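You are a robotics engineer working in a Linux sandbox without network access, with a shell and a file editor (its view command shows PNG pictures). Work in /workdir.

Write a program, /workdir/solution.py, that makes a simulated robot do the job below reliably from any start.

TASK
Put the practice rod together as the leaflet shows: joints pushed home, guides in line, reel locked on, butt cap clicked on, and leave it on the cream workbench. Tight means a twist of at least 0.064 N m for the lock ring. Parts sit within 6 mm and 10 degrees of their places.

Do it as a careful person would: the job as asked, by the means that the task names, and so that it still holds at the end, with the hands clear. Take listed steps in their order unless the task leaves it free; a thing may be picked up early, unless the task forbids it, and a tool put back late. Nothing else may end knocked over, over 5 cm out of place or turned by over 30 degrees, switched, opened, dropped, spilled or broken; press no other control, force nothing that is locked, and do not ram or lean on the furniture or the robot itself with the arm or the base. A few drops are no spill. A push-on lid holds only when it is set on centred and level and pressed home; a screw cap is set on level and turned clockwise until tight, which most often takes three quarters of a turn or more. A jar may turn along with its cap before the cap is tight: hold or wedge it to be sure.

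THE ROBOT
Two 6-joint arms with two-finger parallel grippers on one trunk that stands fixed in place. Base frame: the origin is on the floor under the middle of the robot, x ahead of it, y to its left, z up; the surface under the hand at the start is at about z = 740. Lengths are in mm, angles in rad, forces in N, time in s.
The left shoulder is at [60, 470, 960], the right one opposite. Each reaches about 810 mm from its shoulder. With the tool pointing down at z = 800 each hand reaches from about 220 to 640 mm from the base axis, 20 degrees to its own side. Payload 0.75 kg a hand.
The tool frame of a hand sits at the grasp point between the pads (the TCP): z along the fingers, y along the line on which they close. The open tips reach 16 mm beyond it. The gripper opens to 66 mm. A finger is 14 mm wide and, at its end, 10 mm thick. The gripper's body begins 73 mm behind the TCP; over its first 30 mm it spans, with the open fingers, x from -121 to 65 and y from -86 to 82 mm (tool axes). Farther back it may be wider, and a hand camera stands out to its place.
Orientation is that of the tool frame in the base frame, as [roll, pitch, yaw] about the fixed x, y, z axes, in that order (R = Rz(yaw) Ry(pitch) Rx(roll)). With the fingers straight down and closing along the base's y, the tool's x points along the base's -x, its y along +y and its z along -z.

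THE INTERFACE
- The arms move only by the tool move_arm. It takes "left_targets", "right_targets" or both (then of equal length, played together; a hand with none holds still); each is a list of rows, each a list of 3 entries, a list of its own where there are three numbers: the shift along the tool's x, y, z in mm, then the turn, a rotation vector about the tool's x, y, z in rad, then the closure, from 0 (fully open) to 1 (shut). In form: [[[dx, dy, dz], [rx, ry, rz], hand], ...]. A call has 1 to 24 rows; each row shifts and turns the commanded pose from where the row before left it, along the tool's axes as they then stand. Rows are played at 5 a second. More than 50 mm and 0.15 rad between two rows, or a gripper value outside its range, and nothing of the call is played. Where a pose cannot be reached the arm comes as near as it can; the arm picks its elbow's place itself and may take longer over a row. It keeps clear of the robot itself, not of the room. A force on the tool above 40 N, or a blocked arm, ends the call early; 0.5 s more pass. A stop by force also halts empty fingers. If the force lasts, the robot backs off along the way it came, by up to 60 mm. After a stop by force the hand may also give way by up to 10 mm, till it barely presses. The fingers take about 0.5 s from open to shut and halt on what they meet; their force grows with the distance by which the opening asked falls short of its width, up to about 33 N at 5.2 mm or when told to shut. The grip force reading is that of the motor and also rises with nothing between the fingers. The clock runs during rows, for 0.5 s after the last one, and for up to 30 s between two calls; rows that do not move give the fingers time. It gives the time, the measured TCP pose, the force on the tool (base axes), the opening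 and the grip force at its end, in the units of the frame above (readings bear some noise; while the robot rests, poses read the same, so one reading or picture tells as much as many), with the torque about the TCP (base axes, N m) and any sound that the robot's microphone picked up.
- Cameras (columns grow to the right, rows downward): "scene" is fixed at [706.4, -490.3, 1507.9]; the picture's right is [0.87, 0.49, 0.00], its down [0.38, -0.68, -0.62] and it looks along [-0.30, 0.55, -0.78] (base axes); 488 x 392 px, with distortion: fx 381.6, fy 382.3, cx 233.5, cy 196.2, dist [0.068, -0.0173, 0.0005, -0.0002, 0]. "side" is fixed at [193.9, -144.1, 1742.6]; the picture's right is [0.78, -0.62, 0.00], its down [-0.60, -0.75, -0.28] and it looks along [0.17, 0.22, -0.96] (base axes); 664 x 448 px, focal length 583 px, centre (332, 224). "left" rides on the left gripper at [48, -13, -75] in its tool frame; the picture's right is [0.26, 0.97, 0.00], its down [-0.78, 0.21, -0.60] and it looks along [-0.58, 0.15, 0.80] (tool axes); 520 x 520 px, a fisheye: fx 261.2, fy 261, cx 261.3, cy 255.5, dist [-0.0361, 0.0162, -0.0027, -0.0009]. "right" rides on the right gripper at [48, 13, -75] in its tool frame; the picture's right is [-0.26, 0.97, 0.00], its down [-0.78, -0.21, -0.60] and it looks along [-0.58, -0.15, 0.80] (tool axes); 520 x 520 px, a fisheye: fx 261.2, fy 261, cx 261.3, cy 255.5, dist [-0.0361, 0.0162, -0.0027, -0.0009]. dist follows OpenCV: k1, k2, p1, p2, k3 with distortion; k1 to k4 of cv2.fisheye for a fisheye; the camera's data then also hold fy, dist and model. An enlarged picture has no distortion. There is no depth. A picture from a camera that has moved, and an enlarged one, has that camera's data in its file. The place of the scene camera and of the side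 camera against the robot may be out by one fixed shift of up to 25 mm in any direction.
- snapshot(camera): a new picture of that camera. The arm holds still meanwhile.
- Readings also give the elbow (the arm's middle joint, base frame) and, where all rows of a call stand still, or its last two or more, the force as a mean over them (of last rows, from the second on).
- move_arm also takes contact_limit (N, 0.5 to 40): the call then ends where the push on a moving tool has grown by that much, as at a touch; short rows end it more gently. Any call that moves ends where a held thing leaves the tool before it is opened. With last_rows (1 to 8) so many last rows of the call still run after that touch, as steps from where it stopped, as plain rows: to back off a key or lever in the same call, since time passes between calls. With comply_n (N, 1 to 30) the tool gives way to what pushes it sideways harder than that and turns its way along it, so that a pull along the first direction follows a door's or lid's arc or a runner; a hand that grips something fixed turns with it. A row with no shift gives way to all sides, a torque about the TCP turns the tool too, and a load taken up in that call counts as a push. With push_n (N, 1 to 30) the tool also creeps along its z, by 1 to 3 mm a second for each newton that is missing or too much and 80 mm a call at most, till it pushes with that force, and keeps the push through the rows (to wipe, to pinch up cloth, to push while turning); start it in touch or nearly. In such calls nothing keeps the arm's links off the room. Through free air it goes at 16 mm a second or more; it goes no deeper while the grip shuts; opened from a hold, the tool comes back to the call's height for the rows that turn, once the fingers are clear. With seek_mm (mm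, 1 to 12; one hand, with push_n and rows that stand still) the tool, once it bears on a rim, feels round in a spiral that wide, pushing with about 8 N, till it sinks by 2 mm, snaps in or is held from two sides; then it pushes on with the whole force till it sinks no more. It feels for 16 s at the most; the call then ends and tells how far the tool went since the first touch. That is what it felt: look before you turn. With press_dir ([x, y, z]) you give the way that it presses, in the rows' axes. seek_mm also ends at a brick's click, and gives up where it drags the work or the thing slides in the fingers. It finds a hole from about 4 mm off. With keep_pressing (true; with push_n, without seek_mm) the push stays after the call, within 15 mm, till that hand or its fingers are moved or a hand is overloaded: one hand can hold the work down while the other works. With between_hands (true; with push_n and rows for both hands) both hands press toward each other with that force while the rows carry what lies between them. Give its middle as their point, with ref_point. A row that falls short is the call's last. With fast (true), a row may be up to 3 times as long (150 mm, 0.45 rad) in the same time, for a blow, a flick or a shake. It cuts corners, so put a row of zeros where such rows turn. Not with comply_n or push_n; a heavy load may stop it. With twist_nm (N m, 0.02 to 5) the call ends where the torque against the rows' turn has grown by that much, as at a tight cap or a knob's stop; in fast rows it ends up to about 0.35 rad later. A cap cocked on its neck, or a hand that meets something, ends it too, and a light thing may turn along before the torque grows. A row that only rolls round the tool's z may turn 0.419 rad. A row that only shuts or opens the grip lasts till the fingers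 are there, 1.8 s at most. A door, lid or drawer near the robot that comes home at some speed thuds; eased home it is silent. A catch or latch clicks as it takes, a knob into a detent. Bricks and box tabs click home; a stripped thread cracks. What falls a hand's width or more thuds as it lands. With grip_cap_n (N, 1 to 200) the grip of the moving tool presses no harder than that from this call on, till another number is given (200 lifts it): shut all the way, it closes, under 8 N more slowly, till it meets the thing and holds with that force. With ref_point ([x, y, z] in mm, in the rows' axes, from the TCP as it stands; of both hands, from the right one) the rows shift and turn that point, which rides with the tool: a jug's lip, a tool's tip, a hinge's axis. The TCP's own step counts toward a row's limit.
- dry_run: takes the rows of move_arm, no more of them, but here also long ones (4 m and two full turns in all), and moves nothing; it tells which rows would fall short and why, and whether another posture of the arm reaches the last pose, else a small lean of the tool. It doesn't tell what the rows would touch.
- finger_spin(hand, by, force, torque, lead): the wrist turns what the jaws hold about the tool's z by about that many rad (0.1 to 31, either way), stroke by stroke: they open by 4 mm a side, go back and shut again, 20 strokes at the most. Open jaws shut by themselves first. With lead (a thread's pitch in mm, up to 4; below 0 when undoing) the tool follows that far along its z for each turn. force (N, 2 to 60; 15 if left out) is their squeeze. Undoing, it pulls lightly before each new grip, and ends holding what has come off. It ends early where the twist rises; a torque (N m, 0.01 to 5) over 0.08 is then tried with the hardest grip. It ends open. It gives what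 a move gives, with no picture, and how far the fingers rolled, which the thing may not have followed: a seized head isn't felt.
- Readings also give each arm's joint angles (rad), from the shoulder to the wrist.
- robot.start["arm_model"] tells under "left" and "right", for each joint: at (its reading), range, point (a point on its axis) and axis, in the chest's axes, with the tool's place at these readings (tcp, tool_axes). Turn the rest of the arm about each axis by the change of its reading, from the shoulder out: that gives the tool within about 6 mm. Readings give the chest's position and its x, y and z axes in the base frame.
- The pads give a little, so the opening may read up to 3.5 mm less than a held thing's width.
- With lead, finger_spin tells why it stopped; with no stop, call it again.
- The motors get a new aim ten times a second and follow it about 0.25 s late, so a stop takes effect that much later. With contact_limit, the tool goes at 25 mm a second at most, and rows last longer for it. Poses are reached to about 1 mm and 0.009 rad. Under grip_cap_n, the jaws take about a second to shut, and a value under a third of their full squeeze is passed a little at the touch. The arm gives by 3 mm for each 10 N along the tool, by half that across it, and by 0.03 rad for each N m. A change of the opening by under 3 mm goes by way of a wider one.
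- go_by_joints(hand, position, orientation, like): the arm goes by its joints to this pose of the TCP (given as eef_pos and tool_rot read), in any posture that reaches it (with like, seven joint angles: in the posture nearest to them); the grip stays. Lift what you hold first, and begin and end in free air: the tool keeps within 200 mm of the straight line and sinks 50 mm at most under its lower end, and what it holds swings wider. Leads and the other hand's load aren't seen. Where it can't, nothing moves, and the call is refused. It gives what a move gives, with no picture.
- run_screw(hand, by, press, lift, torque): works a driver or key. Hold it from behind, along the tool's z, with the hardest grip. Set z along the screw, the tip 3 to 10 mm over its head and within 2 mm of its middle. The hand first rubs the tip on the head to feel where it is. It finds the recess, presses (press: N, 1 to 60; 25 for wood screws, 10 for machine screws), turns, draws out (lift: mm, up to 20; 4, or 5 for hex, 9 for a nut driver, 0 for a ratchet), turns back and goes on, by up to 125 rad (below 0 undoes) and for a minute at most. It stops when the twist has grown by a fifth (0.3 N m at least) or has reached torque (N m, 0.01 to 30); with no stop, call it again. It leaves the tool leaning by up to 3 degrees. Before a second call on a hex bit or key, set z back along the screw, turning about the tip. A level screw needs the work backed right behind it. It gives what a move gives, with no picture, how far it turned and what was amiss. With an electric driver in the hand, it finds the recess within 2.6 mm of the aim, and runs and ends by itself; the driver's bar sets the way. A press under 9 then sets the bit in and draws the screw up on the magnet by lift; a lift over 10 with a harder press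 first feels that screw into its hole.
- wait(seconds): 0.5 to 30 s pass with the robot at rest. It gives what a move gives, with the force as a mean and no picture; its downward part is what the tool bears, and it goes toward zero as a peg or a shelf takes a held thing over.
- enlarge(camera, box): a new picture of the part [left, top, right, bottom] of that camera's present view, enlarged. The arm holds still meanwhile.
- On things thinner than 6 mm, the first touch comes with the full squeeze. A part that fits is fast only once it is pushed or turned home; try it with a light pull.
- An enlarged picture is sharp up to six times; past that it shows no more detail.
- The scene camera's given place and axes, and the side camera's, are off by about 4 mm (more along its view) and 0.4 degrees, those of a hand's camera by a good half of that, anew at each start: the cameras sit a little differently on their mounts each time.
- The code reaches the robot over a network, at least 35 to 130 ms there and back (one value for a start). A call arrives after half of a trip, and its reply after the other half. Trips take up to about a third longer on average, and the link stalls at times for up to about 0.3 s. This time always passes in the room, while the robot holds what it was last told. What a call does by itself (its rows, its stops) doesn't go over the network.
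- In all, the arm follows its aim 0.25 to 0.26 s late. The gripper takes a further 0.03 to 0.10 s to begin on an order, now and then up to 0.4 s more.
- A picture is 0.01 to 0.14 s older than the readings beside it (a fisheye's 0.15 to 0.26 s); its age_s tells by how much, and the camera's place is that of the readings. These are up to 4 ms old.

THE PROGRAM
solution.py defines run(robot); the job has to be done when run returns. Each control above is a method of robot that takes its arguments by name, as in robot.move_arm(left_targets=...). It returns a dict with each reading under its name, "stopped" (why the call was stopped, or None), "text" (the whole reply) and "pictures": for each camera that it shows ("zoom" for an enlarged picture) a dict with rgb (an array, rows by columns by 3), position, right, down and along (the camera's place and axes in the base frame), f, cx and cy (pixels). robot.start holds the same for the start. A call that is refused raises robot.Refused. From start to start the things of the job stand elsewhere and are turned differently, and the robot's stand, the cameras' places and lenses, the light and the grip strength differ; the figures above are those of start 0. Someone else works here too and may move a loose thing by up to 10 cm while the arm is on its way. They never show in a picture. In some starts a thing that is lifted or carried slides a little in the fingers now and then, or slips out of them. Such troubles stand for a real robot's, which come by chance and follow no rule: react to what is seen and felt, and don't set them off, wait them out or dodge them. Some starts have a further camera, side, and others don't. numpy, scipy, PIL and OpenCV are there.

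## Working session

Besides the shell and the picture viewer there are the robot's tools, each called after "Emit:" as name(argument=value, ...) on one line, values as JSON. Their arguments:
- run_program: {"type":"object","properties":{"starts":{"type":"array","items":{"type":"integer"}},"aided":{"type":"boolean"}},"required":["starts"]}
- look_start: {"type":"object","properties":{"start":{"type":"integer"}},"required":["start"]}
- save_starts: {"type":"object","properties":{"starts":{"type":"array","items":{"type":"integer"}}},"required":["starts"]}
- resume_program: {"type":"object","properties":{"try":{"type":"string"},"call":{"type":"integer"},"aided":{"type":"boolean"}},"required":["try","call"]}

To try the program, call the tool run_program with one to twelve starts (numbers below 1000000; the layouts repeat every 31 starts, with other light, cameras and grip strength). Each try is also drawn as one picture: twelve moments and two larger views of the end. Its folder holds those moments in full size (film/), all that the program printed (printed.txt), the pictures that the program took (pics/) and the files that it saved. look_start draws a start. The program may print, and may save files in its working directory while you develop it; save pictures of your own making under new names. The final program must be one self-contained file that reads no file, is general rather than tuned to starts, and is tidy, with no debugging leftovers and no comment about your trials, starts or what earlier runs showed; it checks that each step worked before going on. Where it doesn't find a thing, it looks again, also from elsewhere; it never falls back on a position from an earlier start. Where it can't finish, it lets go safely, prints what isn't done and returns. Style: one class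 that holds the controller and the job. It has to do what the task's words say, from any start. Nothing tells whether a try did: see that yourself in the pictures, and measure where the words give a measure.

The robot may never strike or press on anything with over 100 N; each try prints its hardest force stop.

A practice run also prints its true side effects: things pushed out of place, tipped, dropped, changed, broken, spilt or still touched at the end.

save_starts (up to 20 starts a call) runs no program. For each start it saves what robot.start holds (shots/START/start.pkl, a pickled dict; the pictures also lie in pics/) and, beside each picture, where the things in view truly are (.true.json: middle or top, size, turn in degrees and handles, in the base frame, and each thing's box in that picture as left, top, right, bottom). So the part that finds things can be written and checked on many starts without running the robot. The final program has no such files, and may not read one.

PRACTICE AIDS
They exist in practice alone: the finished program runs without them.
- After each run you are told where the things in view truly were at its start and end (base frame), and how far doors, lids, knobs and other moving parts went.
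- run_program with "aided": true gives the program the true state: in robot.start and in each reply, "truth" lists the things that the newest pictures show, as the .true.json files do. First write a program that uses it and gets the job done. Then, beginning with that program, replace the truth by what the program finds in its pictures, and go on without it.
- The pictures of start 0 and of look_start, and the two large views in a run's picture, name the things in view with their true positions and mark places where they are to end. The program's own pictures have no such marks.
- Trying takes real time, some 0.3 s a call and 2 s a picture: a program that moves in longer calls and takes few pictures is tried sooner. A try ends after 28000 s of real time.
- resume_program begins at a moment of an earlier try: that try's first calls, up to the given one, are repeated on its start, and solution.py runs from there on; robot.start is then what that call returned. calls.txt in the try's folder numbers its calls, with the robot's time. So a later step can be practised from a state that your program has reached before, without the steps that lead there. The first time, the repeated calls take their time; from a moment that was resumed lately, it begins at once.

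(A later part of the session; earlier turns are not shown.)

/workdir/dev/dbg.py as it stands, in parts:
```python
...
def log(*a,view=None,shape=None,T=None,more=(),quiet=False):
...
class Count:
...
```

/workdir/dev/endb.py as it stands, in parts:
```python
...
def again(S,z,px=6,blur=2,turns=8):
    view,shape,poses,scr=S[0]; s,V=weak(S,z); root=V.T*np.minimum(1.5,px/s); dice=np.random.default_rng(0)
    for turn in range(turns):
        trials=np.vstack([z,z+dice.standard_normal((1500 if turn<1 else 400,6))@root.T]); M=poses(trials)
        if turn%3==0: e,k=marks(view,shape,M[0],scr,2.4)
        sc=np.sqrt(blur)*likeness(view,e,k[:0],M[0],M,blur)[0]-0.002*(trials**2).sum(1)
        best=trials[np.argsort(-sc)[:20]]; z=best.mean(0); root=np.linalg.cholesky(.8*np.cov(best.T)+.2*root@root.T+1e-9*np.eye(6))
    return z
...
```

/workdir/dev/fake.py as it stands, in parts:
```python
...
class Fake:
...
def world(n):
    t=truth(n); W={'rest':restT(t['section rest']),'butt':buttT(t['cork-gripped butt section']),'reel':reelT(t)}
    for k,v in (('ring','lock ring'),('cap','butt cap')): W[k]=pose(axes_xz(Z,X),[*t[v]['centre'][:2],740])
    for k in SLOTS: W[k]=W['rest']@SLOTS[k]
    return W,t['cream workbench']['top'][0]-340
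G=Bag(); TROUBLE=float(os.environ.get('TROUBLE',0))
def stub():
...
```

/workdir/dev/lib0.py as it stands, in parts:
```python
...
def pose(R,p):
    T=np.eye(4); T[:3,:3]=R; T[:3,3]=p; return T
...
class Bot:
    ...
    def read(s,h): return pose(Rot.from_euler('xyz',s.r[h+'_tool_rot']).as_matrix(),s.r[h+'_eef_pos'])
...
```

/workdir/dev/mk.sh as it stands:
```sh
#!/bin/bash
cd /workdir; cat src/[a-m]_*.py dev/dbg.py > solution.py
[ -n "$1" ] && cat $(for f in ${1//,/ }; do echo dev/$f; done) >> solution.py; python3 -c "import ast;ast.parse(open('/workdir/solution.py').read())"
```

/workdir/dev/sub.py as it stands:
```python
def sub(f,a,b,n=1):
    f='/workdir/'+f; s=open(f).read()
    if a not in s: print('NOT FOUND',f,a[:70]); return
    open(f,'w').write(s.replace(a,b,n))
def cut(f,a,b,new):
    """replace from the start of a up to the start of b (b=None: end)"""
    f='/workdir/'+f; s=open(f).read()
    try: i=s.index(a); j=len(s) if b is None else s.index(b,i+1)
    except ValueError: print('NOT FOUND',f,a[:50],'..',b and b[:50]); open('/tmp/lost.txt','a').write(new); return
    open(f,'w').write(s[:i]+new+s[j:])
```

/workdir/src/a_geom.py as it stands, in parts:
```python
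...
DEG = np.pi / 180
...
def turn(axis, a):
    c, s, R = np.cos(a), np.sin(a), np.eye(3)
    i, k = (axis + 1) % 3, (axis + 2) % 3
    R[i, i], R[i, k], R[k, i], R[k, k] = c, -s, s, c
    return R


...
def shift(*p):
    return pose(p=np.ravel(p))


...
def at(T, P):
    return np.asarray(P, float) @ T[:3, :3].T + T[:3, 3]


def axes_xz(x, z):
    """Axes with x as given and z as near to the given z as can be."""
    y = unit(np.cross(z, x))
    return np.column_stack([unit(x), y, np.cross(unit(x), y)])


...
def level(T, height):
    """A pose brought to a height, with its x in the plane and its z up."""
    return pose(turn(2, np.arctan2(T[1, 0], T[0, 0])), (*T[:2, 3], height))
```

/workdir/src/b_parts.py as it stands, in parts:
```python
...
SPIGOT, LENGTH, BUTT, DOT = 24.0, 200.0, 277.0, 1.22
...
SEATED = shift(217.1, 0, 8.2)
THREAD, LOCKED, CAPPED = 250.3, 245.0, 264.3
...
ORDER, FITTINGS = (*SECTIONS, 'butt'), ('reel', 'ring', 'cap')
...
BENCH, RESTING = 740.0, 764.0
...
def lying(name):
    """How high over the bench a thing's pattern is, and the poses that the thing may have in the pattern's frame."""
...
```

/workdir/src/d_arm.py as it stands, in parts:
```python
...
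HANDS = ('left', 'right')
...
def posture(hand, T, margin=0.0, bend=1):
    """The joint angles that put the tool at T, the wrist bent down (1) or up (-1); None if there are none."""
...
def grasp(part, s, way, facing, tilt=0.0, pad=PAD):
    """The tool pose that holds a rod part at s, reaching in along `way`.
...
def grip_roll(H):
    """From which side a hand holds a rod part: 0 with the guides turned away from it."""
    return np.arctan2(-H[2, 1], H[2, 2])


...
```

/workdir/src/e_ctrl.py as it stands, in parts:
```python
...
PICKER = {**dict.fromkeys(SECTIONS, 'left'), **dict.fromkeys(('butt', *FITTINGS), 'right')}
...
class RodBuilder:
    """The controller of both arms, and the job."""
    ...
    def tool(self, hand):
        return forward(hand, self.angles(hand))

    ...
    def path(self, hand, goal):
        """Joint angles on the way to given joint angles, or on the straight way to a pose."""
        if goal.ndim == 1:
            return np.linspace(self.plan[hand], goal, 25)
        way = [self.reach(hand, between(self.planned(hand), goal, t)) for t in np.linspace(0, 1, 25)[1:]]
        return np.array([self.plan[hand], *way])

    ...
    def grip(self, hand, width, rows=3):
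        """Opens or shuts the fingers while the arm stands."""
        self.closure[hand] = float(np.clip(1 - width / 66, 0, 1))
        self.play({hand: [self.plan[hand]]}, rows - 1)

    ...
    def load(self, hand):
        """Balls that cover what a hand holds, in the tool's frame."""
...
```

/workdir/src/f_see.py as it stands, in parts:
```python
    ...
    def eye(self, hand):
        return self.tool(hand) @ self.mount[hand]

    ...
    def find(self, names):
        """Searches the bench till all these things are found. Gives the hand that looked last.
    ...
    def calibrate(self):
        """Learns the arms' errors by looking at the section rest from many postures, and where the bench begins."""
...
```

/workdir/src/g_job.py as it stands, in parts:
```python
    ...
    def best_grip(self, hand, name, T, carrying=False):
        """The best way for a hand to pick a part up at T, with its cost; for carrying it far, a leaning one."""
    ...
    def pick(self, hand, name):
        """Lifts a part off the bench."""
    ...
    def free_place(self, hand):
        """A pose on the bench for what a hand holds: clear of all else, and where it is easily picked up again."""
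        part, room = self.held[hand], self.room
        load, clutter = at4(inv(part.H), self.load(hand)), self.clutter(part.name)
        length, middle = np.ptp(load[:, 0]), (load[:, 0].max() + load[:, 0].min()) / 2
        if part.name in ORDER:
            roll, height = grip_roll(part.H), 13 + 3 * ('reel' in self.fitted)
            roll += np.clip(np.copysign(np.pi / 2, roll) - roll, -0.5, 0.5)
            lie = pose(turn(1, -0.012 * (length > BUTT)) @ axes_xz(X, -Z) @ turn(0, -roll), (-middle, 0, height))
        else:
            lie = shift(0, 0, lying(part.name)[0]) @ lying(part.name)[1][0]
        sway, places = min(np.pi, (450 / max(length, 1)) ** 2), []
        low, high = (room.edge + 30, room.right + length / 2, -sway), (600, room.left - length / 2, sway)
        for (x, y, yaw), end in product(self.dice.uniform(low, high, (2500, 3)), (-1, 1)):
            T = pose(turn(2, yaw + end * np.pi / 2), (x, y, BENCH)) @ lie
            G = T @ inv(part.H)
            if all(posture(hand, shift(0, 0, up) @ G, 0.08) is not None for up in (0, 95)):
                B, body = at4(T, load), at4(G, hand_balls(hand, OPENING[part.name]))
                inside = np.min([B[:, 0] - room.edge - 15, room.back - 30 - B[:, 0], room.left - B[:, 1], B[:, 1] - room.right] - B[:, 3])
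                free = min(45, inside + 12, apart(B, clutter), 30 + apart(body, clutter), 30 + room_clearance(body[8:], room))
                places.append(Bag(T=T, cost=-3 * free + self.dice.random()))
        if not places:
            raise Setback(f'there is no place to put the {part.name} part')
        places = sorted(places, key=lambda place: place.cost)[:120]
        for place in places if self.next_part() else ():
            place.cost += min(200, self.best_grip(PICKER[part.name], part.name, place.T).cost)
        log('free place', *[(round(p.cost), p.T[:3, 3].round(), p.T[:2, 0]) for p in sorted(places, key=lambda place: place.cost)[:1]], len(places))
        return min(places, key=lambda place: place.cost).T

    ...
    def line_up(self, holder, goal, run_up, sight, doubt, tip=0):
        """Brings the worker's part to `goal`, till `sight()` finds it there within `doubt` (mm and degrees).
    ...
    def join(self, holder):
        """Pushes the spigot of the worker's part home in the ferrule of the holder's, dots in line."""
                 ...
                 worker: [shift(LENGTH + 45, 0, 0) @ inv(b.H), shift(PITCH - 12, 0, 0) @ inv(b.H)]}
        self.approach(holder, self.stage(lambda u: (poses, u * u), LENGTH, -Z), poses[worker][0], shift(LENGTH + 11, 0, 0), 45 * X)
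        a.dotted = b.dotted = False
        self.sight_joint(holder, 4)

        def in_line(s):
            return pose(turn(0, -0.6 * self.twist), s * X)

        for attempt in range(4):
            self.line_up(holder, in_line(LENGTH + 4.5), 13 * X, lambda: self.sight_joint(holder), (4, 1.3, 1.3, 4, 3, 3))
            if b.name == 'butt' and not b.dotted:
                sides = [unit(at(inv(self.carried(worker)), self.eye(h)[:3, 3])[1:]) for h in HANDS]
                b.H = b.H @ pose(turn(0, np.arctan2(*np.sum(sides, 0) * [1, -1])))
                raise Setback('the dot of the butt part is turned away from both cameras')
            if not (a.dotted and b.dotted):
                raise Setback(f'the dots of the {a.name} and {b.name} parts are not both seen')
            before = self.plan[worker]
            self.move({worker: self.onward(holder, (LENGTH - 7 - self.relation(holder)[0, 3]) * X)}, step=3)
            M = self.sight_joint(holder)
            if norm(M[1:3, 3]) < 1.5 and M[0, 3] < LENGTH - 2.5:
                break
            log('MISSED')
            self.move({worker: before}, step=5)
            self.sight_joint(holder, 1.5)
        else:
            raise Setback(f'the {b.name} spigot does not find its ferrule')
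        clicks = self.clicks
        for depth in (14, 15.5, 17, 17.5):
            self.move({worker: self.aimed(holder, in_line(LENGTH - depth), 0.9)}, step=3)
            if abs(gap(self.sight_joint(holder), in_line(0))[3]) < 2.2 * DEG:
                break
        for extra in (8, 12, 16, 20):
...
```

```bash
cd /workdir; grep -h "hold right butt" runs/04[89]_*/log.txt | awk '{print $(NF-2)}' | sort -n | tr '\n' ' ' | cut -c1-1500; echo; for d in runs/049_*; do echo $d $(grep "OVER right butt" $d/log.txt | tail -1); done
cat > dev/t_fp.py <<'EOF'
import sys,os
sys.argv=[sys.argv[0],'fp']+sys.argv[1:]
src_=open('/workdir/dev/fake.py').read().split("stub()\nimport io")[0]
exec(src_); stub()
def setup(n,g):
    f=Fake(n%31); G.W,G.edge=world(n%31); G.r=np.random.default_rng(n)
    b=RodBuilder(Count(f)); ME[0]=b
    b.room.edge=G.edge-8; T=G.W['butt']; b.room.back=at(T,BUTT/2*X)[0]+40
    b.place={'rest':G.W['rest'],'cradle':level(T,RESTING)}
    b.rod=list(ORDER); b.fitted={'reel':SEATED,'ring':shift(LOCKED,0,0),'cap':shift(CAPPED,0,0)}; b.locked=True
    P=np.eye(4); Gr=grasp(P,80,turn(0,g*DEG)@Z,-1,5*DEG)
    b.held['right']=Bag(name='butt',H=inv(Gr),width=20)
    return b
if __name__=='__main__':
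  for n in range(31):
    out=[]
    for g in map(float,sys.argv[2:]):
        b=setup(n,g)
        if os.path.exists('log.txt'): os.remove('log.txt')
        try: T=b.free_place('right'); out.append('%s x%.0f'%(open('log.txt').read().split('(')[1].split(',')[0],T[0,3]))
        except Setback as e: out.append('none')
    print(n,'edge %.0f rest %.0f'%(G.edge,G.W['rest'][0,3]),' | '.join(out),flush=True)
EOF
cd dev; python3 t_fp.py 90 100 112 125
```

```text
-179.27 -178.75 -101.67 -101.57 -101.56 -101.18 -100.91 -100.35 -100.10 -100.01 -98.71 -98.61 -98.56 -98.50 -98.45 -98.45 -98.38 -98.29 -97.85 -97.76 -97.53 -97.46 -97.35 -97.30 -97.29 -97.10 -80.41 -80.16 -77.91 -77.65 -77.18 -76.83 -32.54 -32.30 2.28 2.36 5.60 5.72 16.52 16.63 36.33 36.85 37.73 38.72 56.80 57.19 65.09 65.43 65.54 75.84 79.80 80.00 82.79 83.68 83.94 84.51 84.61 86.04 86.14 86.31 86.49 86.54 86.64 86.83 86.87 87.38 87.48 87.57 87.57 87.64 87.68 87.71 87.90 87.96 88.04 88.09 88.22 88.30 88.52 88.56 88.64 88.74 88.77 88.88 88.98 88.98 89.01 89.09 89.11 89.12 89.16 89.18 89.30 89.36 89.40 89.46 89.47 89.48 89.53 89.54 89.57 89.60 89.67 89.69 89.71 89.75 89.77 89.78 89.82 89.82 89.86 89.87 90.00 90.13 90.18 90.28 90.28 90.31 90.32 90.35 90.36 90.36 90.36 90.43 90.43 90.44 90.47 90.48 90.56 90.57 90.58 90.61 90.66 90.69 90.78 90.83 90.86 90.87 90.88 90.90 90.99 91.05 91.07 91.09 91.12 91.17 91.30 91.37 91.37 91.37 91.37 91.41 91.44 91.46 91.48 91.53 91.54 91.62 91.67 91.71 91.82 92.00 92.00 92.07 92.14 92.16 92.33 92.35 92.46 92.49 92.53 92.74 93.01 93.11 93.23 94.59 94.95 94.96 94.97 94.97 94.98 95.49 95.59 95.77 95.81 96.18 96.23 96.40 96.45 96.48 96.58 96.60 96.62 96.62 96.67 96.84 96.89 97.06 97.09 97.10 97.15 97.17 97.20 97.25 97.45 97.49 97.50 98.46 100.09 100.51 100.60 100.91 101.19 101.32 101.37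 101.43 101.45 101.54 101.65 101.75 103.30 104.88 106.31 106.34 106.44 106.46 110.57 111.19 111.48 111.56 111.82 111.89 112.04 112.19 112.37 116.93 117.72 117.73 12

runs/049_start155 1239.3 OVER right butt 79.06 95.52
runs/049_start158 1214.2 OVER right butt 80.00 104.75
runs/049_start159 1387.2 OVER right butt 80.00 96.61
runs/049_start161 1275.7 OVER right butt 80.00 97.61
runs/049_start164 1403.6 OVER right butt 80.00 90.00
runs/049_start169 1215.5 OVER right butt 80.00 95.71
runs/049_start175 1527.6 OVER right butt 80.00 90.00
runs/049_start177 1223.0 OVER right butt 80.00 92.21
runs/049_start181 1288.7 OVER right butt 80.00 95.26
runs/049_start183 1189.8 OVER right butt 79.13 97.91
runs/049_start184 1497.1 OVER right butt 79.05 91.16
runs/049_start185 1182.3 OVER right butt 80.00 110.31
0 edge 185 rest 391 -39 x266 | -24 x511 | -19 x516 | -15 x285
1 edge 185 rest 367 -27 x490 | -27 x490 | -11 x258 | -9 x262
2 edge 285 rest 495 -49 x367 | -49 x367 | 19 x520 | 27 x388
3 edge 235 rest 512 -110 x432 | -110 x432 | 19 x513 | -61 x353
4 edge 185 rest 404 -94 x296 | -39 x493 | -11 x258 | -35 x295
5 edge 335 rest 542 -81 x436 | -81 x436 | -30 x505 | 18 x600
6 edge 235 rest 519 -106 x406 | -106 x419 | 17 x538 | -60 x339
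7 edge 235 rest 506 -106 x406 | -106 x406 | 25 x510 | -73 x352
8 edge 235 rest 478 -100 x373 | -99 x373 | 1 x557 | -60 x339
9 edge 185 rest 438 -94 x296 | -56 x362 | -11 x258 | -35 x295
10 edge 185 rest 450 -101 x331 | -78 x362 | -11 x258 | -43 x304
11 edge 235 rest 478 -100 x373 | -99 x373 | 19 x545 | -42 x331
12 edge 285 rest 487 -64 x374 | -65 x374 | -16 x571 | 7 x597
13 edge 285 rest 532 -103 x452 | -102 x452 | 15 x508 | 20 x608
14 edge 185 rest 469 -106 x372 | -105 x372 | -11 x258 | -78 x316
15 edge 235 rest 493 -102 x383 | -102 x383 | 18 x562 | -42 x331
16 edge 235 rest 522 -106 x406 | -106 x419 | 20 x555 | -81 x359
17 edge 185 rest 387 -58 x270 | -16 x480 | -11 x258 | -19 x289
18 edge 235 rest 468 -102 x383 | -102 x383 | 17 x517 | -42 x331
19 edge 235 rest 539 -110 x432 | -110 x432 | -4 x510 | -92 x363
20 edge 335 rest 583 -100 x452 | -99 x452 | -49 x505 | 19 x613
21 edge 235 rest 528 -106 x406 | -106 x419 | 19 x530 | -73 x352
22 edge 185 rest 455 -106 x349 | -82 x362 | -11 x258 | -78 x316
23 edge 235 rest 474 -89 x343 | -74 x362 | 19 x542 | -42 x331
24 edge 185 rest 419 -94 x331 | -60 x362 | -11 x258 | -35 x295
25 edge 185 rest 396 -58 x270 | 15 x353 | -11 x258 | -19 x289
26 edge 285 rest 551 -103 x452 | -102 x452 | 9 x508 | 24 x588
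27 edge 235 rest 393 -98 x514 | -98 x514 | -97 x545 | -32 x589
28 edge 235 rest 458 -94 x370 | -94 x370 | 22 x511 | -35 x328
29 edge 185 rest 455 -107 x387 | -107 x387 | -11 x258 | -78 x316
30 edge 235 rest 472 -100 x373 | -99 x373 | 20 x510 | -60 x339
```

```bash
cd /workdir; for s in 158 161 181; do echo == $s; grep -B4 -A12 "not where it was" runs/049_start$s/log.txt | grep -E "PICK|see|spot|SETB|dark" | cut -c1-170; done; echo; echo == 184; grep -n -E "SETBACK|OVER|PICK|DONE|free place" runs/049_start184/log.txt | sed -n 12,50p | cut -c1-170
```

```text
== 158
1132.8 [213] see right cap 1.14 0.83 69 [-0.02  3.54  0.06 -0.06 -0.25  0.  ]
1135.2 [214] see right cap -0.01 0.00 80 [-0. -0.  0.  0.  0.  0.]
1135.2  SETBACK 1 the cap part is not where it was see < pick < step < attempt
1143.4 [217] spot right cap 0.99 [ 439.15 -134.23  737.62] cap 1.19 0.99
1143.4     dark cap 0.20
1143.4  PICK right cap [ 439.15 -134.23  737.62] cost 0.00 z [ 0.  0. -1.]
1148.9 [218] see right cap 1.14 0.92 69 [ 2.53 -1.07  0.67 -0.05 -0.51  0.  ]
== 161
 152.0  PICK left reel [502.65 111.92 761.21] cost -20.00 z [-0.13 -0.48 -0.87]
 165.6 [21] see left reel 0.70 0.03 400 [ 4.88  6.61 -1.27 -0.24 -0.55  2.41]
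 165.6  SETBACK 1 the reel part is not where it was see < pick < step < attempt
 172.2 [23] spot left reel 0.92 [533.9   58.39 764.15] reel 1.00 0.35
 172.2  PICK left reel [533.9   58.39 764.15] cost -20.00 z [ 0.45 -0.23 -0.87]
 181.7 [24] see left reel 1.02 0.48 262 [ 0.97 -0.74 -3.3   0.17 -0.81  0.14]
 184.8 [25] see left reel 0.99 0.48 276 [-0.32  0.05 -0.78 -0.13 -0.04  0.01]
 990.5 [173] see right ring 0.95 0.00 105 [ 2.23  1.61  0.61  0.08  0.09 -0.  ]
 992.7 [174] see right ring 0.06 0.00 101 [12.52 14.15  1.63 -0.66 -0.3   0.01]
 992.7  SETBACK 1 the ring part is not where it was see < pick < step < attempt
1001.2 [177] spot right ring 1.00 [ 487.87 -281.67  734.45] ring 0.38 0.00
1001.2 [178] spot right ring 0.97 [398.72 -42.21 739.28] ring 0.96 0.00
1001.2     dark ring 1.47
1001.2  PICK right ring [398.72 -42.21 739.28] cost 0.00 z [ 0.  0. -1.]
1006.0 [179] see right ring 0.94 0.00 102 [-0.18 -0.11  2.76 -0.25  1.75  0.01]
1008.3 [180] see right ring 0.90 0.00 124 [ 0.2   0.86  1.05 -0.    0.45  0.  ]
== 181
 990.3 [172] see right ring 0.91 0.00 110 [ 1.16  0.73 -0.11  0.12 -0.18 -0.  ]
 992.8 [173] see right ring -0.01 0.00 123 [-3.5  10.35  3.1   0.02 -0.   -0.  ]
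 992.8  SETBACK 1 the ring part is not where it was see < pick < step < attempt
1000.4 [176] spot right ring 0.97 [519.12 -88.48 740.17] ring 0.91 0.00
1000.4     dark ring 1.30
1000.4  PICK right ring [519.12 -88.48 740.17] cost 10.00 z [ 0.17  0.   -0.98]
1004.5 [177] see right ring 0.93 0.00 109 [ 1.58 -0.56 -0.6  -0.03 -0.24 -0.  ]
1007.0 [178] see right ring 0.84 0.00 126 [-0.41 -0.2  -0.36 -0.01  0.07  0.  ]

== 184
225: 451.6  PICK left blue [412.06 426.2  764.  ] cost 0.00 z [-0.02  0.34 -0.94]
268: 533.4  DONE blue 245
269: 533.4  OVER right blue 155.00 200.00
280: 560.2  PICK left white [489.64 229.72 764.  ] cost 0.00 z [ 0.02 -0.34 -0.94]
323: 640.3  DONE white 299
324: 640.3  OVER right blue 60.00 197.00
335: 665.1  OVER left white 155.00 190.00
348: 710.4  PICK right butt [497.37  99.15 761.72] cost 15.00 z [ 0.22  0.34 -0.91]
368: 761.4  SETBACK 1 the two parts are not seen together relate < sight_joint < join < step < attempt
379: 783.5  SETBACK 2 the two parts are not seen together relate < sight_joint < join < step < attempt
390: 807.0  SETBACK 3 the two parts are not seen together relate < sight_joint < join < step < attempt
401: 830.2  SETBACK 4 the two parts are not seen together relate < sight_joint < join < step < attempt
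404: 841.1  free place (-135, array([ 286., -187.,  753.]), array([ 0.65, -0.76])) 120
414: 899.8  OVER right blue 60.00 -163.00
427: 929.5  OVER left white 155.00 190.00
440: 951.6  PICK right butt [ 286.37 -186.27  753.81] cost 0.00 z [-0.23  0.26 -0.94]
484:1036.6  DONE butt 463
485:1036.6  OVER left butt 135.00 315.00
498:1068.3  PICK right reel [436.22  70.17 760.28] cost 21.20 z [ 0.29  0.19 -0.94]
534:1200.7  DONE reel 523
535:1200.7  PICK right ring [330.68   7.07 738.93] cost 0.00 z [ 0.  0. -1.]
632:1434.8  DONE ring 628
633:1434.8  PICK right cap [ 379.45 -107.46  737.77] cost 0.00 z [ 0.  0. -1.]
664:1497.1  DONE cap 662
665:1497.1  OVER right butt 79.05 91.16
678:1546.0  free place (-108, array([ 361., -268.,  756.]), array([ 0.11, -0.99])) 120
```

```bash
cd /workdir; awk '$1>=290 && $1<=400' runs/049_start159/log.txt | grep -E "joint|dot|SETB|pushed|hold|SOUND|DONE" | cut -c1-190 | head -70
```

```text
 307.8 [51] hold left green 1.12 0.75 66 at [58.03 -0.8   0.08] off [-0.26 -0.07  0.75] dir [-0.94 -0.   -0.33] g -90.80 w 3.60
 313.3 [52] hold right yellow 1.03 0.22 49 at [157.3   -0.77  -1.06] off [ 0.32 -0.28 -1.24] dir [ 0.97 -0.    0.25] g 156.28 w 4.90
 322.0 [53] hold left green 1.06 0.37 67 at [58.23 -1.27 -0.07] off [-0.43  0.09  1.19] dir [-0.94 -0.   -0.34] g -91.03 w 3.60
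 324.4     dot 1.28 1.00 9.83 173.35
 324.4     dot 1.12 1.00 -0.69 29.58
 324.4     joint [19.57 -0.69 -0.61] [-10.82   0.17  -0.7 ]
 330.4     dot 1.31 1.00 -2.35 173.52
 330.4     dot 1.37 1.00 -0.65 29.85
 330.4     joint [ 4.27 -0.04  0.18] [ 5.64 -0.2   0.28]
 335.2     dot 1.24 1.00 -0.02 173.46
 335.2     dot 1.44 1.00 -0.14 29.46
 335.2     joint [-5.12 -0.08  0.1 ] [ 5.57 -0.45 -0.09]
 340.0     dot 1.31 1.00 0.22 173.46
 340.0     dot 1.43 1.00 -0.32 29.37
 340.0     joint [-11.34   0.18   0.06] [ 3.61 -0.3   0.14]
 345.4  SOUND snap ['heard: snap']
 345.4  pushed left p [ 432.4     1.04 1037.12] lag [  3.34 -51.05 -10.01 -10.36   1.56  -3.72] F [-3.1, 0.2, -11.3] w 3.60 33.00  
 345.4  pushed right p [ 443.81   -0.63 1123.72] lag [ 8.27 -6.67  1.43 -3.75 -1.5  -3.45] F [12.1, 4.9, 5.7] w 4.90 33.50  
 346.4     dot 1.35 1.00 0.13 173.48
 346.4     dot 1.48 1.00 5.81 28.91
 346.4     joint [-24.55   2.5    0.24] [ 9.15  0.01 -4.18]
 346.4  SETBACK 1 the dots of the yellow and green parts are out of line join < step < attempt
 352.6  SOUND pop ['heard: pop']
 352.6 [64] hold left green 1.06 0.37 66 at [58.33 -1.17  0.  ] off [-0.41  0.1   1.1 ] dir [-0.94 -0.   -0.35] g -95.06 w 3.60
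 352.6 [65] hold right yellow 1.02 0.18 47 at [157.32  -0.68  -0.31] off [ 0.17 -0.42 -0.6 ] dir [0.96 0.   0.27] g 148.59 w 4.90
 360.0 [66] hold right yellow 1.02 0.15 47 at [157.33  -0.74  -0.34] off [ 0.18 -0.45 -0.65] dir [ 0.96 -0.    0.27] g 148.57 w 4.90
 362.4 [67] hold left green 1.11 0.58 66 at [58.27 -1.23  0.03] off [-0.42  0.09  1.15] dir [-0.94 -0.   -0.34] g -95.32 w 3.60
 364.7     dot 1.13 1.00 0.45 173.41
 364.7     dot 1.32 1.00 -4.11 29.10
 364.7     joint [18.69  0.18 -0.91] [-4.9   0.49 -0.05]
 370.3     dot 1.14 1.00 0.36 173.44
 370.3     dot 1.54 1.00 -4.77 29.06
 370.3     joint [ 5.77  1.92 -3.76] [-1.49 -0.15 -0.58]
 375.9     dot 1.13 1.00 0.34 173.39
 375.9     dot 1.59 1.00 3.71 29.44
 375.9     joint [ 4.96 -2.77 -0.67] [ 6.08 -0.48  0.06]
 381.6     dot 1.17 1.00 0.24 173.43
 381.6     dot 1.57 1.00 -0.23 29.28
 381.6     joint [ 6.7   1.63 -0.85] [ 4.24 -0.12 -0.35]
 387.1     dot 1.11 1.00 0.38 173.42
 387.1     dot 1.64 1.00 0.04 29.37
 387.1     joint [ 4.8  -0.54  1.62] [ 3.6  -0.22  0.13]
 392.9     dot 1.14 1.00 0.06 173.45
 392.9     dot 1.58 1.00 0.58 29.20
 392.9     joint [ 5.17  0.39 -0.79] [ 4.4  -0.15  0.21]
 397.8     dot 1.19 1.00 0.55 173.38
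 397.8     dot 1.58 1.00 -1.31 29.21
 397.8     joint [-5.99 -0.36 -0.49] [ 2.54 -0.08  0.15]
```

```bash
cd /workdir; sed -n 335,402p runs/049_start184/log.txt | grep -vE "residual|travel" | cut -c1-210
```

```text
 665.1  OVER left white 155.00 190.00
 665.1  stage 4.29 [-0.1   0.83  0.83 -0.52 -0.78 -0.37  0.29] [-1.33  0.88  1.16  1.18  1.72 -1.93] [ 1.16  0.34  1.21  2.06 -0.76 -1.76]
 682.3 [125] hold right blue 1.07 0.42 101 at [60.84 -2.52  4.97] off [-1.64 -0.76  5.27] dir [0.95 0.   0.3 ] g -160.97 w 5.10
 697.8 [126] see left white 0.87 0.25 261 [-5.12 -2.95 -1.68 -0.39 -1.52  1.61]
 701.1 [127] see left white 0.84 0.37 252 [ 0.47  0.93 -0.38  0.5  -0.44  0.4 ]
 704.6     before closing [158.64   0.61  -1.75] g -167.60
 710.4 [128] hold left white 0.97 0.56 91 at [159.29   0.82  -2.39] off [ 0.56  0.31 -2.44] dir [0.97 0.01 0.23] g -167.99 w 7.30
 710.4  PICK right butt [497.37  99.15 761.72] cost 15.00 z [ 0.22  0.34 -0.91]
 728.4 [129] see right butt 1.14 0.83 252 [ 1.49  1.81  0.71  0.33 -1.33  0.16]
 728.4     hood 0.16 2.47
 732.2 [130] see right butt 1.08 0.83 275 [-0.38  0.25 -0.03 -0.09  1.29  0.06]
 732.2     off [  2.63   0.06 -19.5 ]
 734.8     lower 1.46 3.40
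 734.8     before closing [67.07  1.66  2.75] g 100.46
 739.2 [131] hold right butt 0.85 0.74 198 at [63.61 -1.61 -0.8 ] off [-0.32 -0.51 -1.69] dir [-0.98 -0.02  0.19] g 100.09 w 17.00
 739.2  stage 7.59 [-1.44  0.84  2.88 -0.35 -0.92 -0.09  0.99] [-1.36  0.26  1.24  1.26  1.42 -1.26] [0.9  0.46 1.67 2.14 0.84 0.84]
 748.0 [132] hold left white 0.91 0.33 91 at [159.29   1.32  -2.82] off [ 0.72  0.58 -2.97] dir [ 0.97 -0.    0.23] g -165.60 w 7.30
 758.7 [133] hold right butt 0.98 0.32 186 at [64.45 -4.81 -0.79] off [-1.38  0.07 -4.68] dir [-0.96 -0.02  0.28] g 100.60 w 16.80
 761.4  relate [0.84 0.92 0.95 0.  ] [92, 236, 112, 0] [0.54 0.67 0.67 0.66 0.65 0.66 0.57]
 761.4  SETBACK 1 the two parts are not seen together relate < sight_joint < join < step < attempt
 771.2 [136] hold left white 0.96 0.33 91 at [159.31   1.27  -2.55] off [ 0.67  0.56 -2.72] dir [ 0.97 -0.    0.24] g -164.86 w 7.30
 771.2 [137] hold right butt 0.97 0.30 185 at [64.46 -4.79 -0.86] off [-1.35  0.08 -4.67] dir [-0.96 -0.02  0.28] g 101.45 w 16.80
 771.2  stage 5.99 [-1.27  1.24  2.78  0.16 -0.57 -0.22 -0.08] [-1.36  0.27  1.31  1.38  1.56 -1.47] [0.84 0.61 1.29 1.59 0.94 1.2 ]
 778.4 [138] hold left white 0.87 0.28 90 at [159.25   1.57  -3.09] off [ 0.79  0.66 -3.31] dir [0.97 0.   0.23] g -164.03 w 7.30
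 780.9 [139] hold right butt 1.00 0.43 186 at [64.45 -4.67 -0.83] off [-1.31  0.08 -4.56] dir [-0.96 -0.02  0.27] g 101.43 w 16.80
 783.5  relate [0.85 0.93 0.96 0.  ] [92, 236, 104, 0] [0.52 0.68 0.68 0.67 0.65 0.66 0.62]
 783.5  SETBACK 2 the two parts are not seen together relate < sight_joint < join < step < attempt
 795.3 [142] hold left white 0.91 0.31 90 at [159.25   1.57  -3.16] off [ 0.81  0.64 -3.37] dir [0.97 0.   0.23] g -163.98 w 7.30
 795.3 [143] hold right butt 0.99 0.40 187 at [64.41 -4.61 -0.84] off [-1.28  0.06 -4.51] dir [-0.96 -0.02  0.27] g 101.32 w 16.80
 795.3  stage 12.76 [-1.42  1.28  2.66 -0.39 -1.53 -0.18  0.14] [-1.36  0.26  1.3   1.29  1.53 -1.23] [0.92 0.66 1.38 2.01 0.94 0.95]
 802.0 [144] hold left white 0.92 0.30 91 at [159.21   1.51  -3.16] off [ 0.8   0.59 -3.36] dir [ 0.97 -0.    0.23] g -164.08 w 7.30
 804.3 [145] hold right butt 0.99 0.37 186 at [64.53 -4.7  -0.8 ] off [-1.29  0.08 -4.59] dir [-0.96 -0.02  0.27] g 100.91 w 16.80
 807.0  relate [0.91 0.94 0.89 0.  ] [94, 236, 101, 0] [0.66 0.68 0.68 0.67 0.67 0.55 0.66]
 807.0  SETBACK 3 the two parts are not seen together relate < sight_joint < join < step < attempt
 818.0 [148] hold left white 0.92 0.32 90 at [159.22   1.51  -3.  ] off [ 0.76  0.62 -3.21] dir [0.97 0.   0.23] g -163.94 w 7.30
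 818.0 [149] hold right butt 1.00 0.37 186 at [64.67 -4.81 -0.84] off [-1.3   0.11 -4.7 ] dir [-0.96 -0.02  0.27] g 101.54 w 16.80
 818.0  stage 7.02 [-0.43 -0.59  2.79 -0.1  -0.48  0.02 -0.54] [-1.27  0.45  0.97  1.15  1.05 -1.13] [0.72 0.22 1.94 2.05 0.7  0.87]
 824.7 [150] hold left white 1.03 0.42 91 at [159.24   1.2   -2.6 ] off [ 0.67  0.46 -2.74] dir [0.97 0.   0.24] g -164.42 w 7.30
 827.4 [151] hold right butt 0.96 0.33 187 at [64.37 -4.55 -0.81] off [-1.2   0.06 -4.46] dir [-0.97 -0.02  0.26] g 101.19 w 16.80
 830.2  relate [0.92 0.91 0.92 0.  ] [93, 237, 115, 0] [0.48 0.68 0.68 0.65 0.66 0.62 0.6 ]
 830.2  SETBACK 4 the two parts are not seen together relate < sight_joint < join < step < attempt
 841.1 [154] hold left white 1.04 0.50 93 at [159.32   1.2   -2.98] off [ 0.82  0.36 -3.09] dir [0.97 0.   0.26] g -164.39 w 7.30
```

```bash
cd /workdir; grep -n MISSED runs/049_start159/log.txt | cut -c1-40; awk '$1>=740 && $1<=960' runs/049_start159/log.txt | grep -E "joint|MISSED|SETB|pushed|hold|SOUND|DONE|stage" | cut -c1-190 | head -70
```

```text
276: 494.6  MISSED
293: 516.0  MISSED
440: 802.7  MISSED
461: 834.3  MISSED
478: 859.1  MISSED
499: 888.8  MISSED
 761.8 [155] hold right butt 0.97 0.70 240 at [65.12 -0.38 -0.16] off [ 0.13 -0.15 -0.35] dir [-0.94  0.01 -0.35] g 90.61 w 17.20
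 761.8  stage 9.48 [ 0.42  1.39  2.26  0.25  2.39 -0.18 -0.02] [-1.11  0.14  1.53  1.27  1.14 -2.04] [0.63 0.83 1.02 1.54 1.26 1.44]
 768.1 [156] hold left white 1.01 0.37 96 at [156.16   0.02  -0.06] off [ 0.02  0.01 -0.06] dir [ 0.95 -0.    0.31] g -172.31 w 7.40
 776.0 [157] hold right butt 1.00 0.64 240 at [65.15 -0.47 -0.2 ] off [ 0.16 -0.2  -0.44] dir [-0.94  0.01 -0.35] g 89.77 w 17.20
 778.5     joint [14.1  -1.47 -1.29] [-2.16  1.76  0.16]
 784.0     joint [ 5.18  0.21 -2.54] [-0.64  0.9  -0.14]
 790.2     joint [4.75 0.89 1.41] [-0.55  0.52 -0.22]
 796.2     joint [ 6.69 -0.75 -0.43] [-0.44 -0.32 -0.2 ]
 802.7     joint [-0.01 -1.2  -1.95] [-0.58 -0.9   0.21]
 802.7  MISSED
 808.3     joint [11.49 -5.42  1.29] [-1.23 -1.14 -0.64]
 815.0     joint [ 1.16  5.83 -3.34] [ 0.84  0.65 -0.47]
 821.8     joint [4.05 1.18 1.2 ] [-0.36  0.38 -0.22]
 828.3     joint [ 5.42  0.75 -0.61] [-0.44 -0.02 -0.2 ]
 834.3     joint [-0.33 -0.35 -2.13] [ 0.34 -0.65 -0.16]
 834.3  MISSED
 840.1     joint [10.36 -2.82  2.77] [-0.59 -0.7  -0.84]
 846.7     joint [ 0.64  4.97 -2.59] [-0.22  0.38 -0.67]
 853.4     joint [ 4.2   0.8  -0.06] [ 0.28  0.51 -0.1 ]
 859.1     joint [-0.36  0.9  -2.43] [ 0.3   0.17 -1.14]
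 859.1  MISSED
 864.4     joint [ 7.6  -2.7   0.08] [-0.42 -0.02 -1.76]
 870.8     joint [ 2.76  4.86 -0.31] [ 0.45  0.84 -0.67]
 877.4     joint [ 3.88  1.64 -0.45] [-0.3   0.14 -0.33]
 883.1     joint [ 3.85  0.39 -0.56] [ 0.68 -0.06  0.12]
 888.8     joint [-0.27 -0.27 -2.92] [ 0.83 -0.5   0.1 ]
 888.8  MISSED
 894.3     joint [ 8.38 -2.48  0.88] [ 0.11 -0.34 -0.59]
 894.3  SETBACK 1 the butt spigot does not find its ferrule join < step < attempt
 901.6 [198] hold left white 1.00 0.36 96 at [156.07   0.02   0.16] off [-0.05  0.02  0.16] dir [ 0.95 -0.    0.3 ] g -177.76 w 7.30
 901.6 [199] hold right butt 1.01 0.59 218 at [64.92 -1.53 -0.27] off [ 0.38 -0.3  -1.47] dir [-0.97  0.02 -0.25] g 88.98 w 16.90
 901.6  stage 4.90 [1.51 0.56 2.98 0.41 0.51 0.1  0.84] [-1.02  0.27  1.25  1.24  0.79 -1.38] [0.64 0.69 1.37 2.19 0.99 0.74]
 909.2 [200] hold left white 1.01 0.40 95 at [156.03  -0.04  -0.15] off [ 0.04 -0.04 -0.14] dir [0.95 0.   0.31] g -178.74 w 7.30
 912.7 [201] hold right butt 0.99 0.39 217 at [64.94 -1.52 -0.25] off [ 0.37 -0.28 -1.47] dir [-0.97  0.02 -0.25] g 89.18 w 16.90
 915.4     joint [15.82 -2.67  0.62] [-0.83  1.76  0.36]
 921.9     joint [ 1.41  1.05 -0.58] [ 0.52  0.76 -0.4 ]
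 928.7     joint [ 5.23 -0.67 -0.23] [ 0.42 -0.02  0.38]
 934.3     joint [-8.98 -0.22  0.26] [0.31 0.08 0.17]
 939.2     joint [-14.01  -0.04   0.45] [0.03 0.09 0.05]
 944.7  SOUND snap ['heard: snap']
 944.7  pushed left p [ 478.39   41.28 1199.14] lag [  9.15  -9.93  21.38  -8.3  -10.72  -2.93] F [3.8, -6.4, 6.9] w 7.30 33.00  
 944.7  pushed right p [ 486.84   29.61 1106.03] lag [  4.84 -41.8  -20.85  -3.96  -3.55  13.84] F [2.4, 1.1, -11.4] w 16.90 32.70  
 945.6     joint [-24.87  -0.19   0.22] [0.4  0.31 0.07]
 957.7  DONE butt 485
 957.7  stage 1.67 [-0.09  0.44  0.52  0.25  0.06 -0.1  -0.  ] [-0.46  0.75  1.13  1.87 -1.59 -1.19] [0.67 0.69 1.42 2.01 1.32 0.89]
```

```bash
cd /workdir; grep -l -E "left the tool" runs/04[5-9]_*/texts.txt | tr '\n' ' '; echo; grep -h "heard" runs/04[5-9]_*/texts.txt | grep -o "heard: [a-z ,]*" | sort | uniq -c; grep -H -E "left the tool" runs/04[5-9]_*/texts.txt | cut -c1-220; grep -H -E "slipped|missed the|TROUBLE" runs/04[5-9]_*/log.txt | cut -c1-150 | awk -F: '{c[$1]++; if(c[$1]<3) print}'
```

```text
runs/045_start102/texts.txt runs/048_start132/texts.txt 
      2 heard: pop
    241 heard: snap
      1 heard: thud
runs/045_start102/texts.txt:431 move_arm {} clock: 862.1 | right joints allow a turn about the tool's z of: [5.585, -0.349] | stopped in row 4 (right hand): the held thing left the tool; the commanded pose is now the mea
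runs/048_start132/texts.txt:531 move_arm {'twist_nm': 0.1} clock: 1049.9 | right joints allow a turn about the tool's z of: [2.793, -3.316] | stopped in row 14 (right hand): the held thing left the tool; the commanded po
runs/047_start113/log.txt: 903.9  SETBACK 1 the butt part has slipped in the right hand check_hold < hand_over < step < attempt
runs/047_start89/log.txt: 337.7  TROUBLE left green w 4.80 f 0.10
runs/047_start89/log.txt: 989.0  SETBACK 1 the reel part has slipped in the right hand check_hold < approach < fit_reel < step < attempt
runs/047_start99/log.txt: 770.5  SETBACK 1 the butt part has slipped in the right hand check_hold < hand_over < step < attempt
runs/048_start132/log.txt:1347.5  SETBACK 5 the right hand missed the butt part take < hand_over < step < attempt
runs/048_start139/log.txt: 867.2  TROUBLE left butt w 26.20 f 0.00
runs/048_start142/log.txt: 351.2  SETBACK 1 the left hand missed the green part take < pick < step < attempt
```

```bash
cd /workdir; grep -H "thud" runs/04[5-9]_*/texts.txt | cut -c1-260; grep -B12 -A14 "missed the green" runs/048_start142/log.txt | cut -c1-170
```

```text
runs/047_start99/texts.txt:405 move_arm {} clock: 763.5 | left joints allow a turn about the tool's z of: [4.887, -1.047] | heard: thud
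 323.1     before closing [153.81   2.24  -1.03] g 155.91
 328.8 [63] hold right yellow 1.11 0.74 48 at [154.09  -0.92  -0.68] off [ 0.23 -0.56 -0.97] dir [0.97 0.   0.23] g 155.90 w 4.20
 328.8  PICK left green [546.55 166.87 764.  ] cost 0.00 z [ 0.03 -0.34 -0.94]
 328.8  travel left 3 [ 27.  32. 199.  31.]
 343.5     residual left [ 1.29  0.47 -1.79  0.23 -0.06 -0.33]
 343.5 [64] see left green 1.07 0.70 172 [0.2  1.09 0.47 0.43 0.06 0.1 ]
 343.5     band green 0.98
 346.1 [65] see left green 1.08 0.75 202 [ 0.12 -1.15  0.4   0.22 -0.12 -0.24]
 346.1     band green 0.96
 346.1     off [ -2.32   0.81 -25.13]
 348.5     lower 14.28 12.70
 349.7     before closing [ 49.67 -15.24  -2.97] g -90.88
 351.2  SETBACK 1 the left hand missed the green part take < pick < step < attempt
 354.6 [66] hold right yellow 1.10 0.68 48 at [154.07  -0.86  -0.53] off [ 0.19 -0.57 -0.81] dir [0.97 0.   0.23] g 155.99 w 4.20
 354.6  travel left 2 [198.  29. 182. 114.]
 360.4     residual left [ 2.24  3.88 -1.66  0.38  0.08  0.11]
 360.4 [67] lookout left [ 460.54  286.33 1021.66]
 360.4 [68] spot left green 0.96 [551.08 168.19 763.83] green 1.09 0.65
 360.4     band green 0.94
 360.4  PICK left green [551.08 168.19 763.83] cost 0.00 z [ 0.03 -0.36 -0.93]
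 360.4  travel left 2 [182. 114. 201.  29.]
 370.0     residual left [-1.88  0.68 -2.44  0.26  0.41 -0.4 ]
 370.0 [69] see left green 1.09 0.69 171 [-0.34 -2.21  2.15  0.98  1.6   0.49]
 370.0     band green 0.97
 372.6 [70] see left green 1.07 0.77 199 [0.21 0.14 0.37 0.09 0.36 0.11]
 372.6     band green 0.95
 372.6     off [  1.64   4.82 -21.62]
```

```bash
cd /workdir/dev; cat > /tmp/ed.py <<'EOF'
from sub import *
cut('src/g_job.py',"        if part.name in ORDER:\n            roll, height = grip_roll","            G = T @ inv(part.H)\n            if all(posture(hand, shift(0, 0, up) @ G, 0.08)",
'''        roll, height = grip_roll(part.H), 13 + 3 * ('reel' in self.fitted)
        lean = np.clip(np.copysign(np.pi / 2, roll) - roll, -0.5, 0.5) * (part.name in ORDER)
        sway, places = min(np.pi, (540 / max(length, 1)) ** 2), []
        low, high = (room.edge + 30, room.right + length / 2, -sway, 0), (600, room.left - length / 2, sway, 1.6)
        for (x, y, yaw, share), end in product(self.dice.uniform(low, high, (6000, 4)), (-1, 1)):
            if part.name in ORDER:
                lie = pose(turn(1, -0.012 * (length > BUTT)) @ axes_xz(X, -Z) @ turn(0, -roll - min(1, share) * lean), (-middle, 0, height))
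            else:
                lie = shift(0, 0, lying(part.name)[0]) @ lying(part.name)[1][0]
            T = pose(turn(2, yaw + end * np.pi / 2), (x, y, BENCH)) @ lie
''')
sub('src/g_job.py',"places.append(Bag(T=T, cost=-3 * free + self.dice.random()))","places.append(Bag(T=T, cost=-3 * free + 90 * max(0, 1 - share) * abs(lean) + self.dice.random()))")
sub('src/g_job.py','''"""A pose on the bench for what a hand holds: clear of all else, and where it is easily picked up again."""''',
'''"""A pose on the bench for what a hand holds: clear of all else, and where it is easily picked up again.

        The hand leans, as far as it can there, so that a rod part comes to lie with its guides to the side.
        """''')
sub('src/g_job.py',"""        for attempt in range(4):
            self.line_up(holder, in_line(LENGTH + 4.5), 13 * X,""","""        drift = np.zeros(3)
        for attempt in range(4):
            self.line_up(holder, shift(-drift) @ in_line(LENGTH + 4.5), 13 * X,""")
sub('src/g_job.py',"""            log('MISSED')
""","""            log('MISSED')
            drift = np.clip(drift + 0.5 * M[:3, 3], -1.5, 1.5) * [0, 1, 1]
""")
EOF
PYTHONPATH=. python3 /tmp/ed.py; ./mk.sh; sed -n '/def free_place/,/def put_down/p' ../src/g_job.py; time python3 t_fp.py 90 100 112 125
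```

```text
    def free_place(self, hand):
        """A pose on the bench for what a hand holds: clear of all else, and where it is easily picked up again.

        The hand leans, as far as it can there, so that a rod part comes to lie with its guides to the side.
        """
        part, room = self.held[hand], self.room
        load, clutter = at4(inv(part.H), self.load(hand)), self.clutter(part.name)
        length, middle = np.ptp(load[:, 0]), (load[:, 0].max() + load[:, 0].min()) / 2
        roll, height = grip_roll(part.H), 13 + 3 * ('reel' in self.fitted)
        lean = np.clip(np.copysign(np.pi / 2, roll) - roll, -0.5, 0.5) * (part.name in ORDER)
        sway, places = min(np.pi, (540 / max(length, 1)) ** 2), []
        low, high = (room.edge + 30, room.right + length / 2, -sway, 0), (600, room.left - length / 2, sway, 1.6)
        for (x, y, yaw, share), end in product(self.dice.uniform(low, high, (6000, 4)), (-1, 1)):
            if part.name in ORDER:
                lie = pose(turn(1, -0.012 * (length > BUTT)) @ axes_xz(X, -Z) @ turn(0, -roll - min(1, share) * lean), (-middle, 0, height))
            else:
                lie = shift(0, 0, lying(part.name)[0]) @ lying(part.name)[1][0]
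            T = pose(turn(2, yaw + end * np.pi / 2), (x, y, BENCH)) @ lie
            G = T @ inv(part.H)
            if all(posture(hand, shift(0, 0, up) @ G, 0.08) is not None for up in (0, 95)):
                B, body = at4(T, load), at4(G, hand_balls(hand, OPENING[part.name]))
                inside = np.min([B[:, 0] - room.edge - 15, room.back - 30 - B[:, 0], room.left - B[:, 1], B[:, 1] - room.right] - B[:, 3])
                free = min(45, inside + 12, apart(B, clutter), 30 + apart(body, clutter), 30 + room_clearance(body[8:], room))
                places.append(Bag(T=T, cost=-3 * free + 90 * max(0, 1 - share) * abs(lean) + self.dice.random()))
        if not places:
            raise Setback(f'there is no place to put the {part.name} part')
        places = sorted(places, key=lambda place: place.cost)[:120]
        for place in places if self.next_part() else ():
            place.cost += min(200, self.best_grip(PICKER[part.name], part.name, place.T).cost)
        log('free place', *[(round(p.cost), p.T[:3, 3].round(), p.T[:2, 0]) for p in sorted(places, key=lambda place: place.cost)[:1]], len(places))
        return min(places, key=lambda place: place.cost).T

    def put_down(self, hand):
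0 edge 185 rest 391 -45 x267 | -30 x267 | -20 x521 | -11 x286
1 edge 185 rest 367 -29 x485 | -22 x484 | -10 x483 | -11 x273
2 edge 285 rest 495 -50 x367 | -47 x367 | -31 x368 | -15 x363
3 edge 235 rest 512 -125 x444 | -124 x436 | -115 x444 | -101 x449
4 edge 185 rest 404 -92 x288 | -62 x302 | -41 x286 | -34 x299
5 edge 335 rest 542 -93 x437 | -86 x437 | -78 x437 | -61 x439
6 edge 235 rest 519 -126 x449 | -124 x436 | -115 x444 | -103 x449
7 edge 235 rest 506 -107 x374 | -103 x380 | -92 x416 | -78 x374
8 edge 235 rest 478 -107 x374 | -97 x374 | -84 x374 | -78 x374
9 edge 185 rest 438 -97 x310 | -84 x311 | -70 x311 | -61 x311
10 edge 185 rest 450 -100 x305 | -90 x348 | -70 x353 | -61 x343
11 edge 235 rest 478 -101 x374 | -90 x374 | -78 x374 | -71 x374
12 edge 285 rest 487 -65 x373 | -60 x371 | -36 x368 | -18 x380
13 edge 285 rest 532 -103 x417 | -103 x417 | -90 x436 | -72 x475
14 edge 185 rest 469 -123 x383 | -119 x383 | -93 x377 | -85 x377
Still running in the background as job /tmp/bash_jobs.1000/b9f833b486a2 (pid 7437).
```

```bash
kill -- -$(cat /tmp/bash_jobs.1000/b9f833b486a2/pid); cd /workdir/dev; sed -i 's/(6000, 4)/(4500, 4)/' ../src/g_job.py
python3 - <<'EOF'
import pickle
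for n in (1,3,4,5,6,7,8,9,10,11,12,13):
    s=pickle.load(open(f'/workdir/shots/{n}/start.pkl','rb')); print(n,s['left_eef_pos'],s['right_eef_pos'])
EOF
nproc
```

```text
1 [428.6, 286.4, 990.7] [351.1, -40.7, 1008.8]
3 [357.7, 216.3, 990.2] [351.4, -37.0, 986.4]
4 [383.7, 342.9, 1053.8] [288.0, -29.0, 1019.6]
5 [385.7, 284.5, 1063.3] [288.7, -26.7, 1074.4]
6 [385.3, 347.0, 1049.6] [351.6, -32.7, 974.7]
7 [363.0, 208.9, 984.7] [401.0, -117.9, 968.7]
8 [367.9, 198.3, 1012.8] [343.0, -88.8, 972.9]
9 [342.1, 316.8, 1040.7] [353.4, -28.8, 994.0]
10 [413.0, 328.9, 1044.5] [352.3, -37.8, 1017.0]
11 [363.6, 209.7, 976.4] [271.4, -102.0, 1063.7]
12 [417.3, 311.1, 1008.4] [289.8, -19.4, 1068.4]
13 [365.6, 254.5, 1060.5] [348.2, -60.9, 997.6]
2
```

```bash
cd /workdir/dev; cat > t_drop.py <<'EOF'

CASES={(429,286):('red','pick',0),(358,216):('red','hand_over',0),(384,343):('yellow','pick',0),(386,284):('yellow','approach',0),(385,347):('yellow','hand_over',0),
       (363,209):('green','approach',0),(368,198):('butt','pick',1),(342,317):('butt','pick',1),(413,329):('reel','pick',1),(364,210):('reel','pick',1),
       (417,311):('ring','pick',1),(366,254):('cap','pick',1)}
def main(b):
    import sys
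    p=b.robot.start['left_eef_pos']; name,where,direct=CASES[min(CASES,key=lambda k:abs(k[0]-p[0])+abs(k[1]-p[1]))]
    done=[]; _h=b.holds
    def holds(hand,rolled=0.0):
        st=[sys._getframe(i).f_code.co_name for i in (1,2)]
        if not done and b.held[hand].name==name and where in st:
            done.append(1); log('INJECT',hand,name,where,b.tool(hand)[:3,3]); b.grip(hand,min(66,b.width[hand]+14),6); b.grip(hand,0,4)
        return _h(hand,rolled)
    b.holds=holds
    def simple():
        if not b.calibrated: return b.calibrate()
        lost=[n for n in ('butt',*FITTINGS) if n not in b.place]
        if lost: return b.find(lost)
        b.pick(min(HANDS,key=lambda h:b.best_grip(h,name,b.place[name]).cost+150*(h!=PICKER[name])),name)
    for i in range(30):
        if b.failures>4: break
        b.attempt(simple if direct else b.step)
        if done and not b.setback and (any(p and p.name==name for p in b.held.values())): log('RECOVERED'); break
    print(name,where,'failures',b.failures,b.setback,'held',{h:p and p.name for h,p in b.held.items()})
    b.attempt(b.clear_hands)
EOF
./mk.sh; (python3 fake.py 30 1 2>&1 | cut -c1-250) ; ./mk.sh t_drop.py; python3 fake.py 3 10 2>&1 | cut -c1-250
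```

```text
30 ok sim 693 cpu 111 st 2 3 1 2 1 2 1 4 2 4 6 2 3 6 1 11 look 2 picks rbutt:5 rreel:46 rring:0 rcap:0 free -101
1 ok sim 741 cpu 145 st 2 3 1 2 1 3 1 4 3 5 6 3 1 6 2 11 look 2 picks lcap:1 rbutt:0 rreel:0 rring:5 rcap:0 free -110 -31
3 red hand_over failures 0 None held {'left': None, 'right': 'red'} sim 165 cpu 16 st 2 look 2 picks free -102
10 reel pick failures 0 None held {'left': None, 'right': 'reel'} sim 149 cpu 26 st  look 8 picks rreel:5 free -135
```

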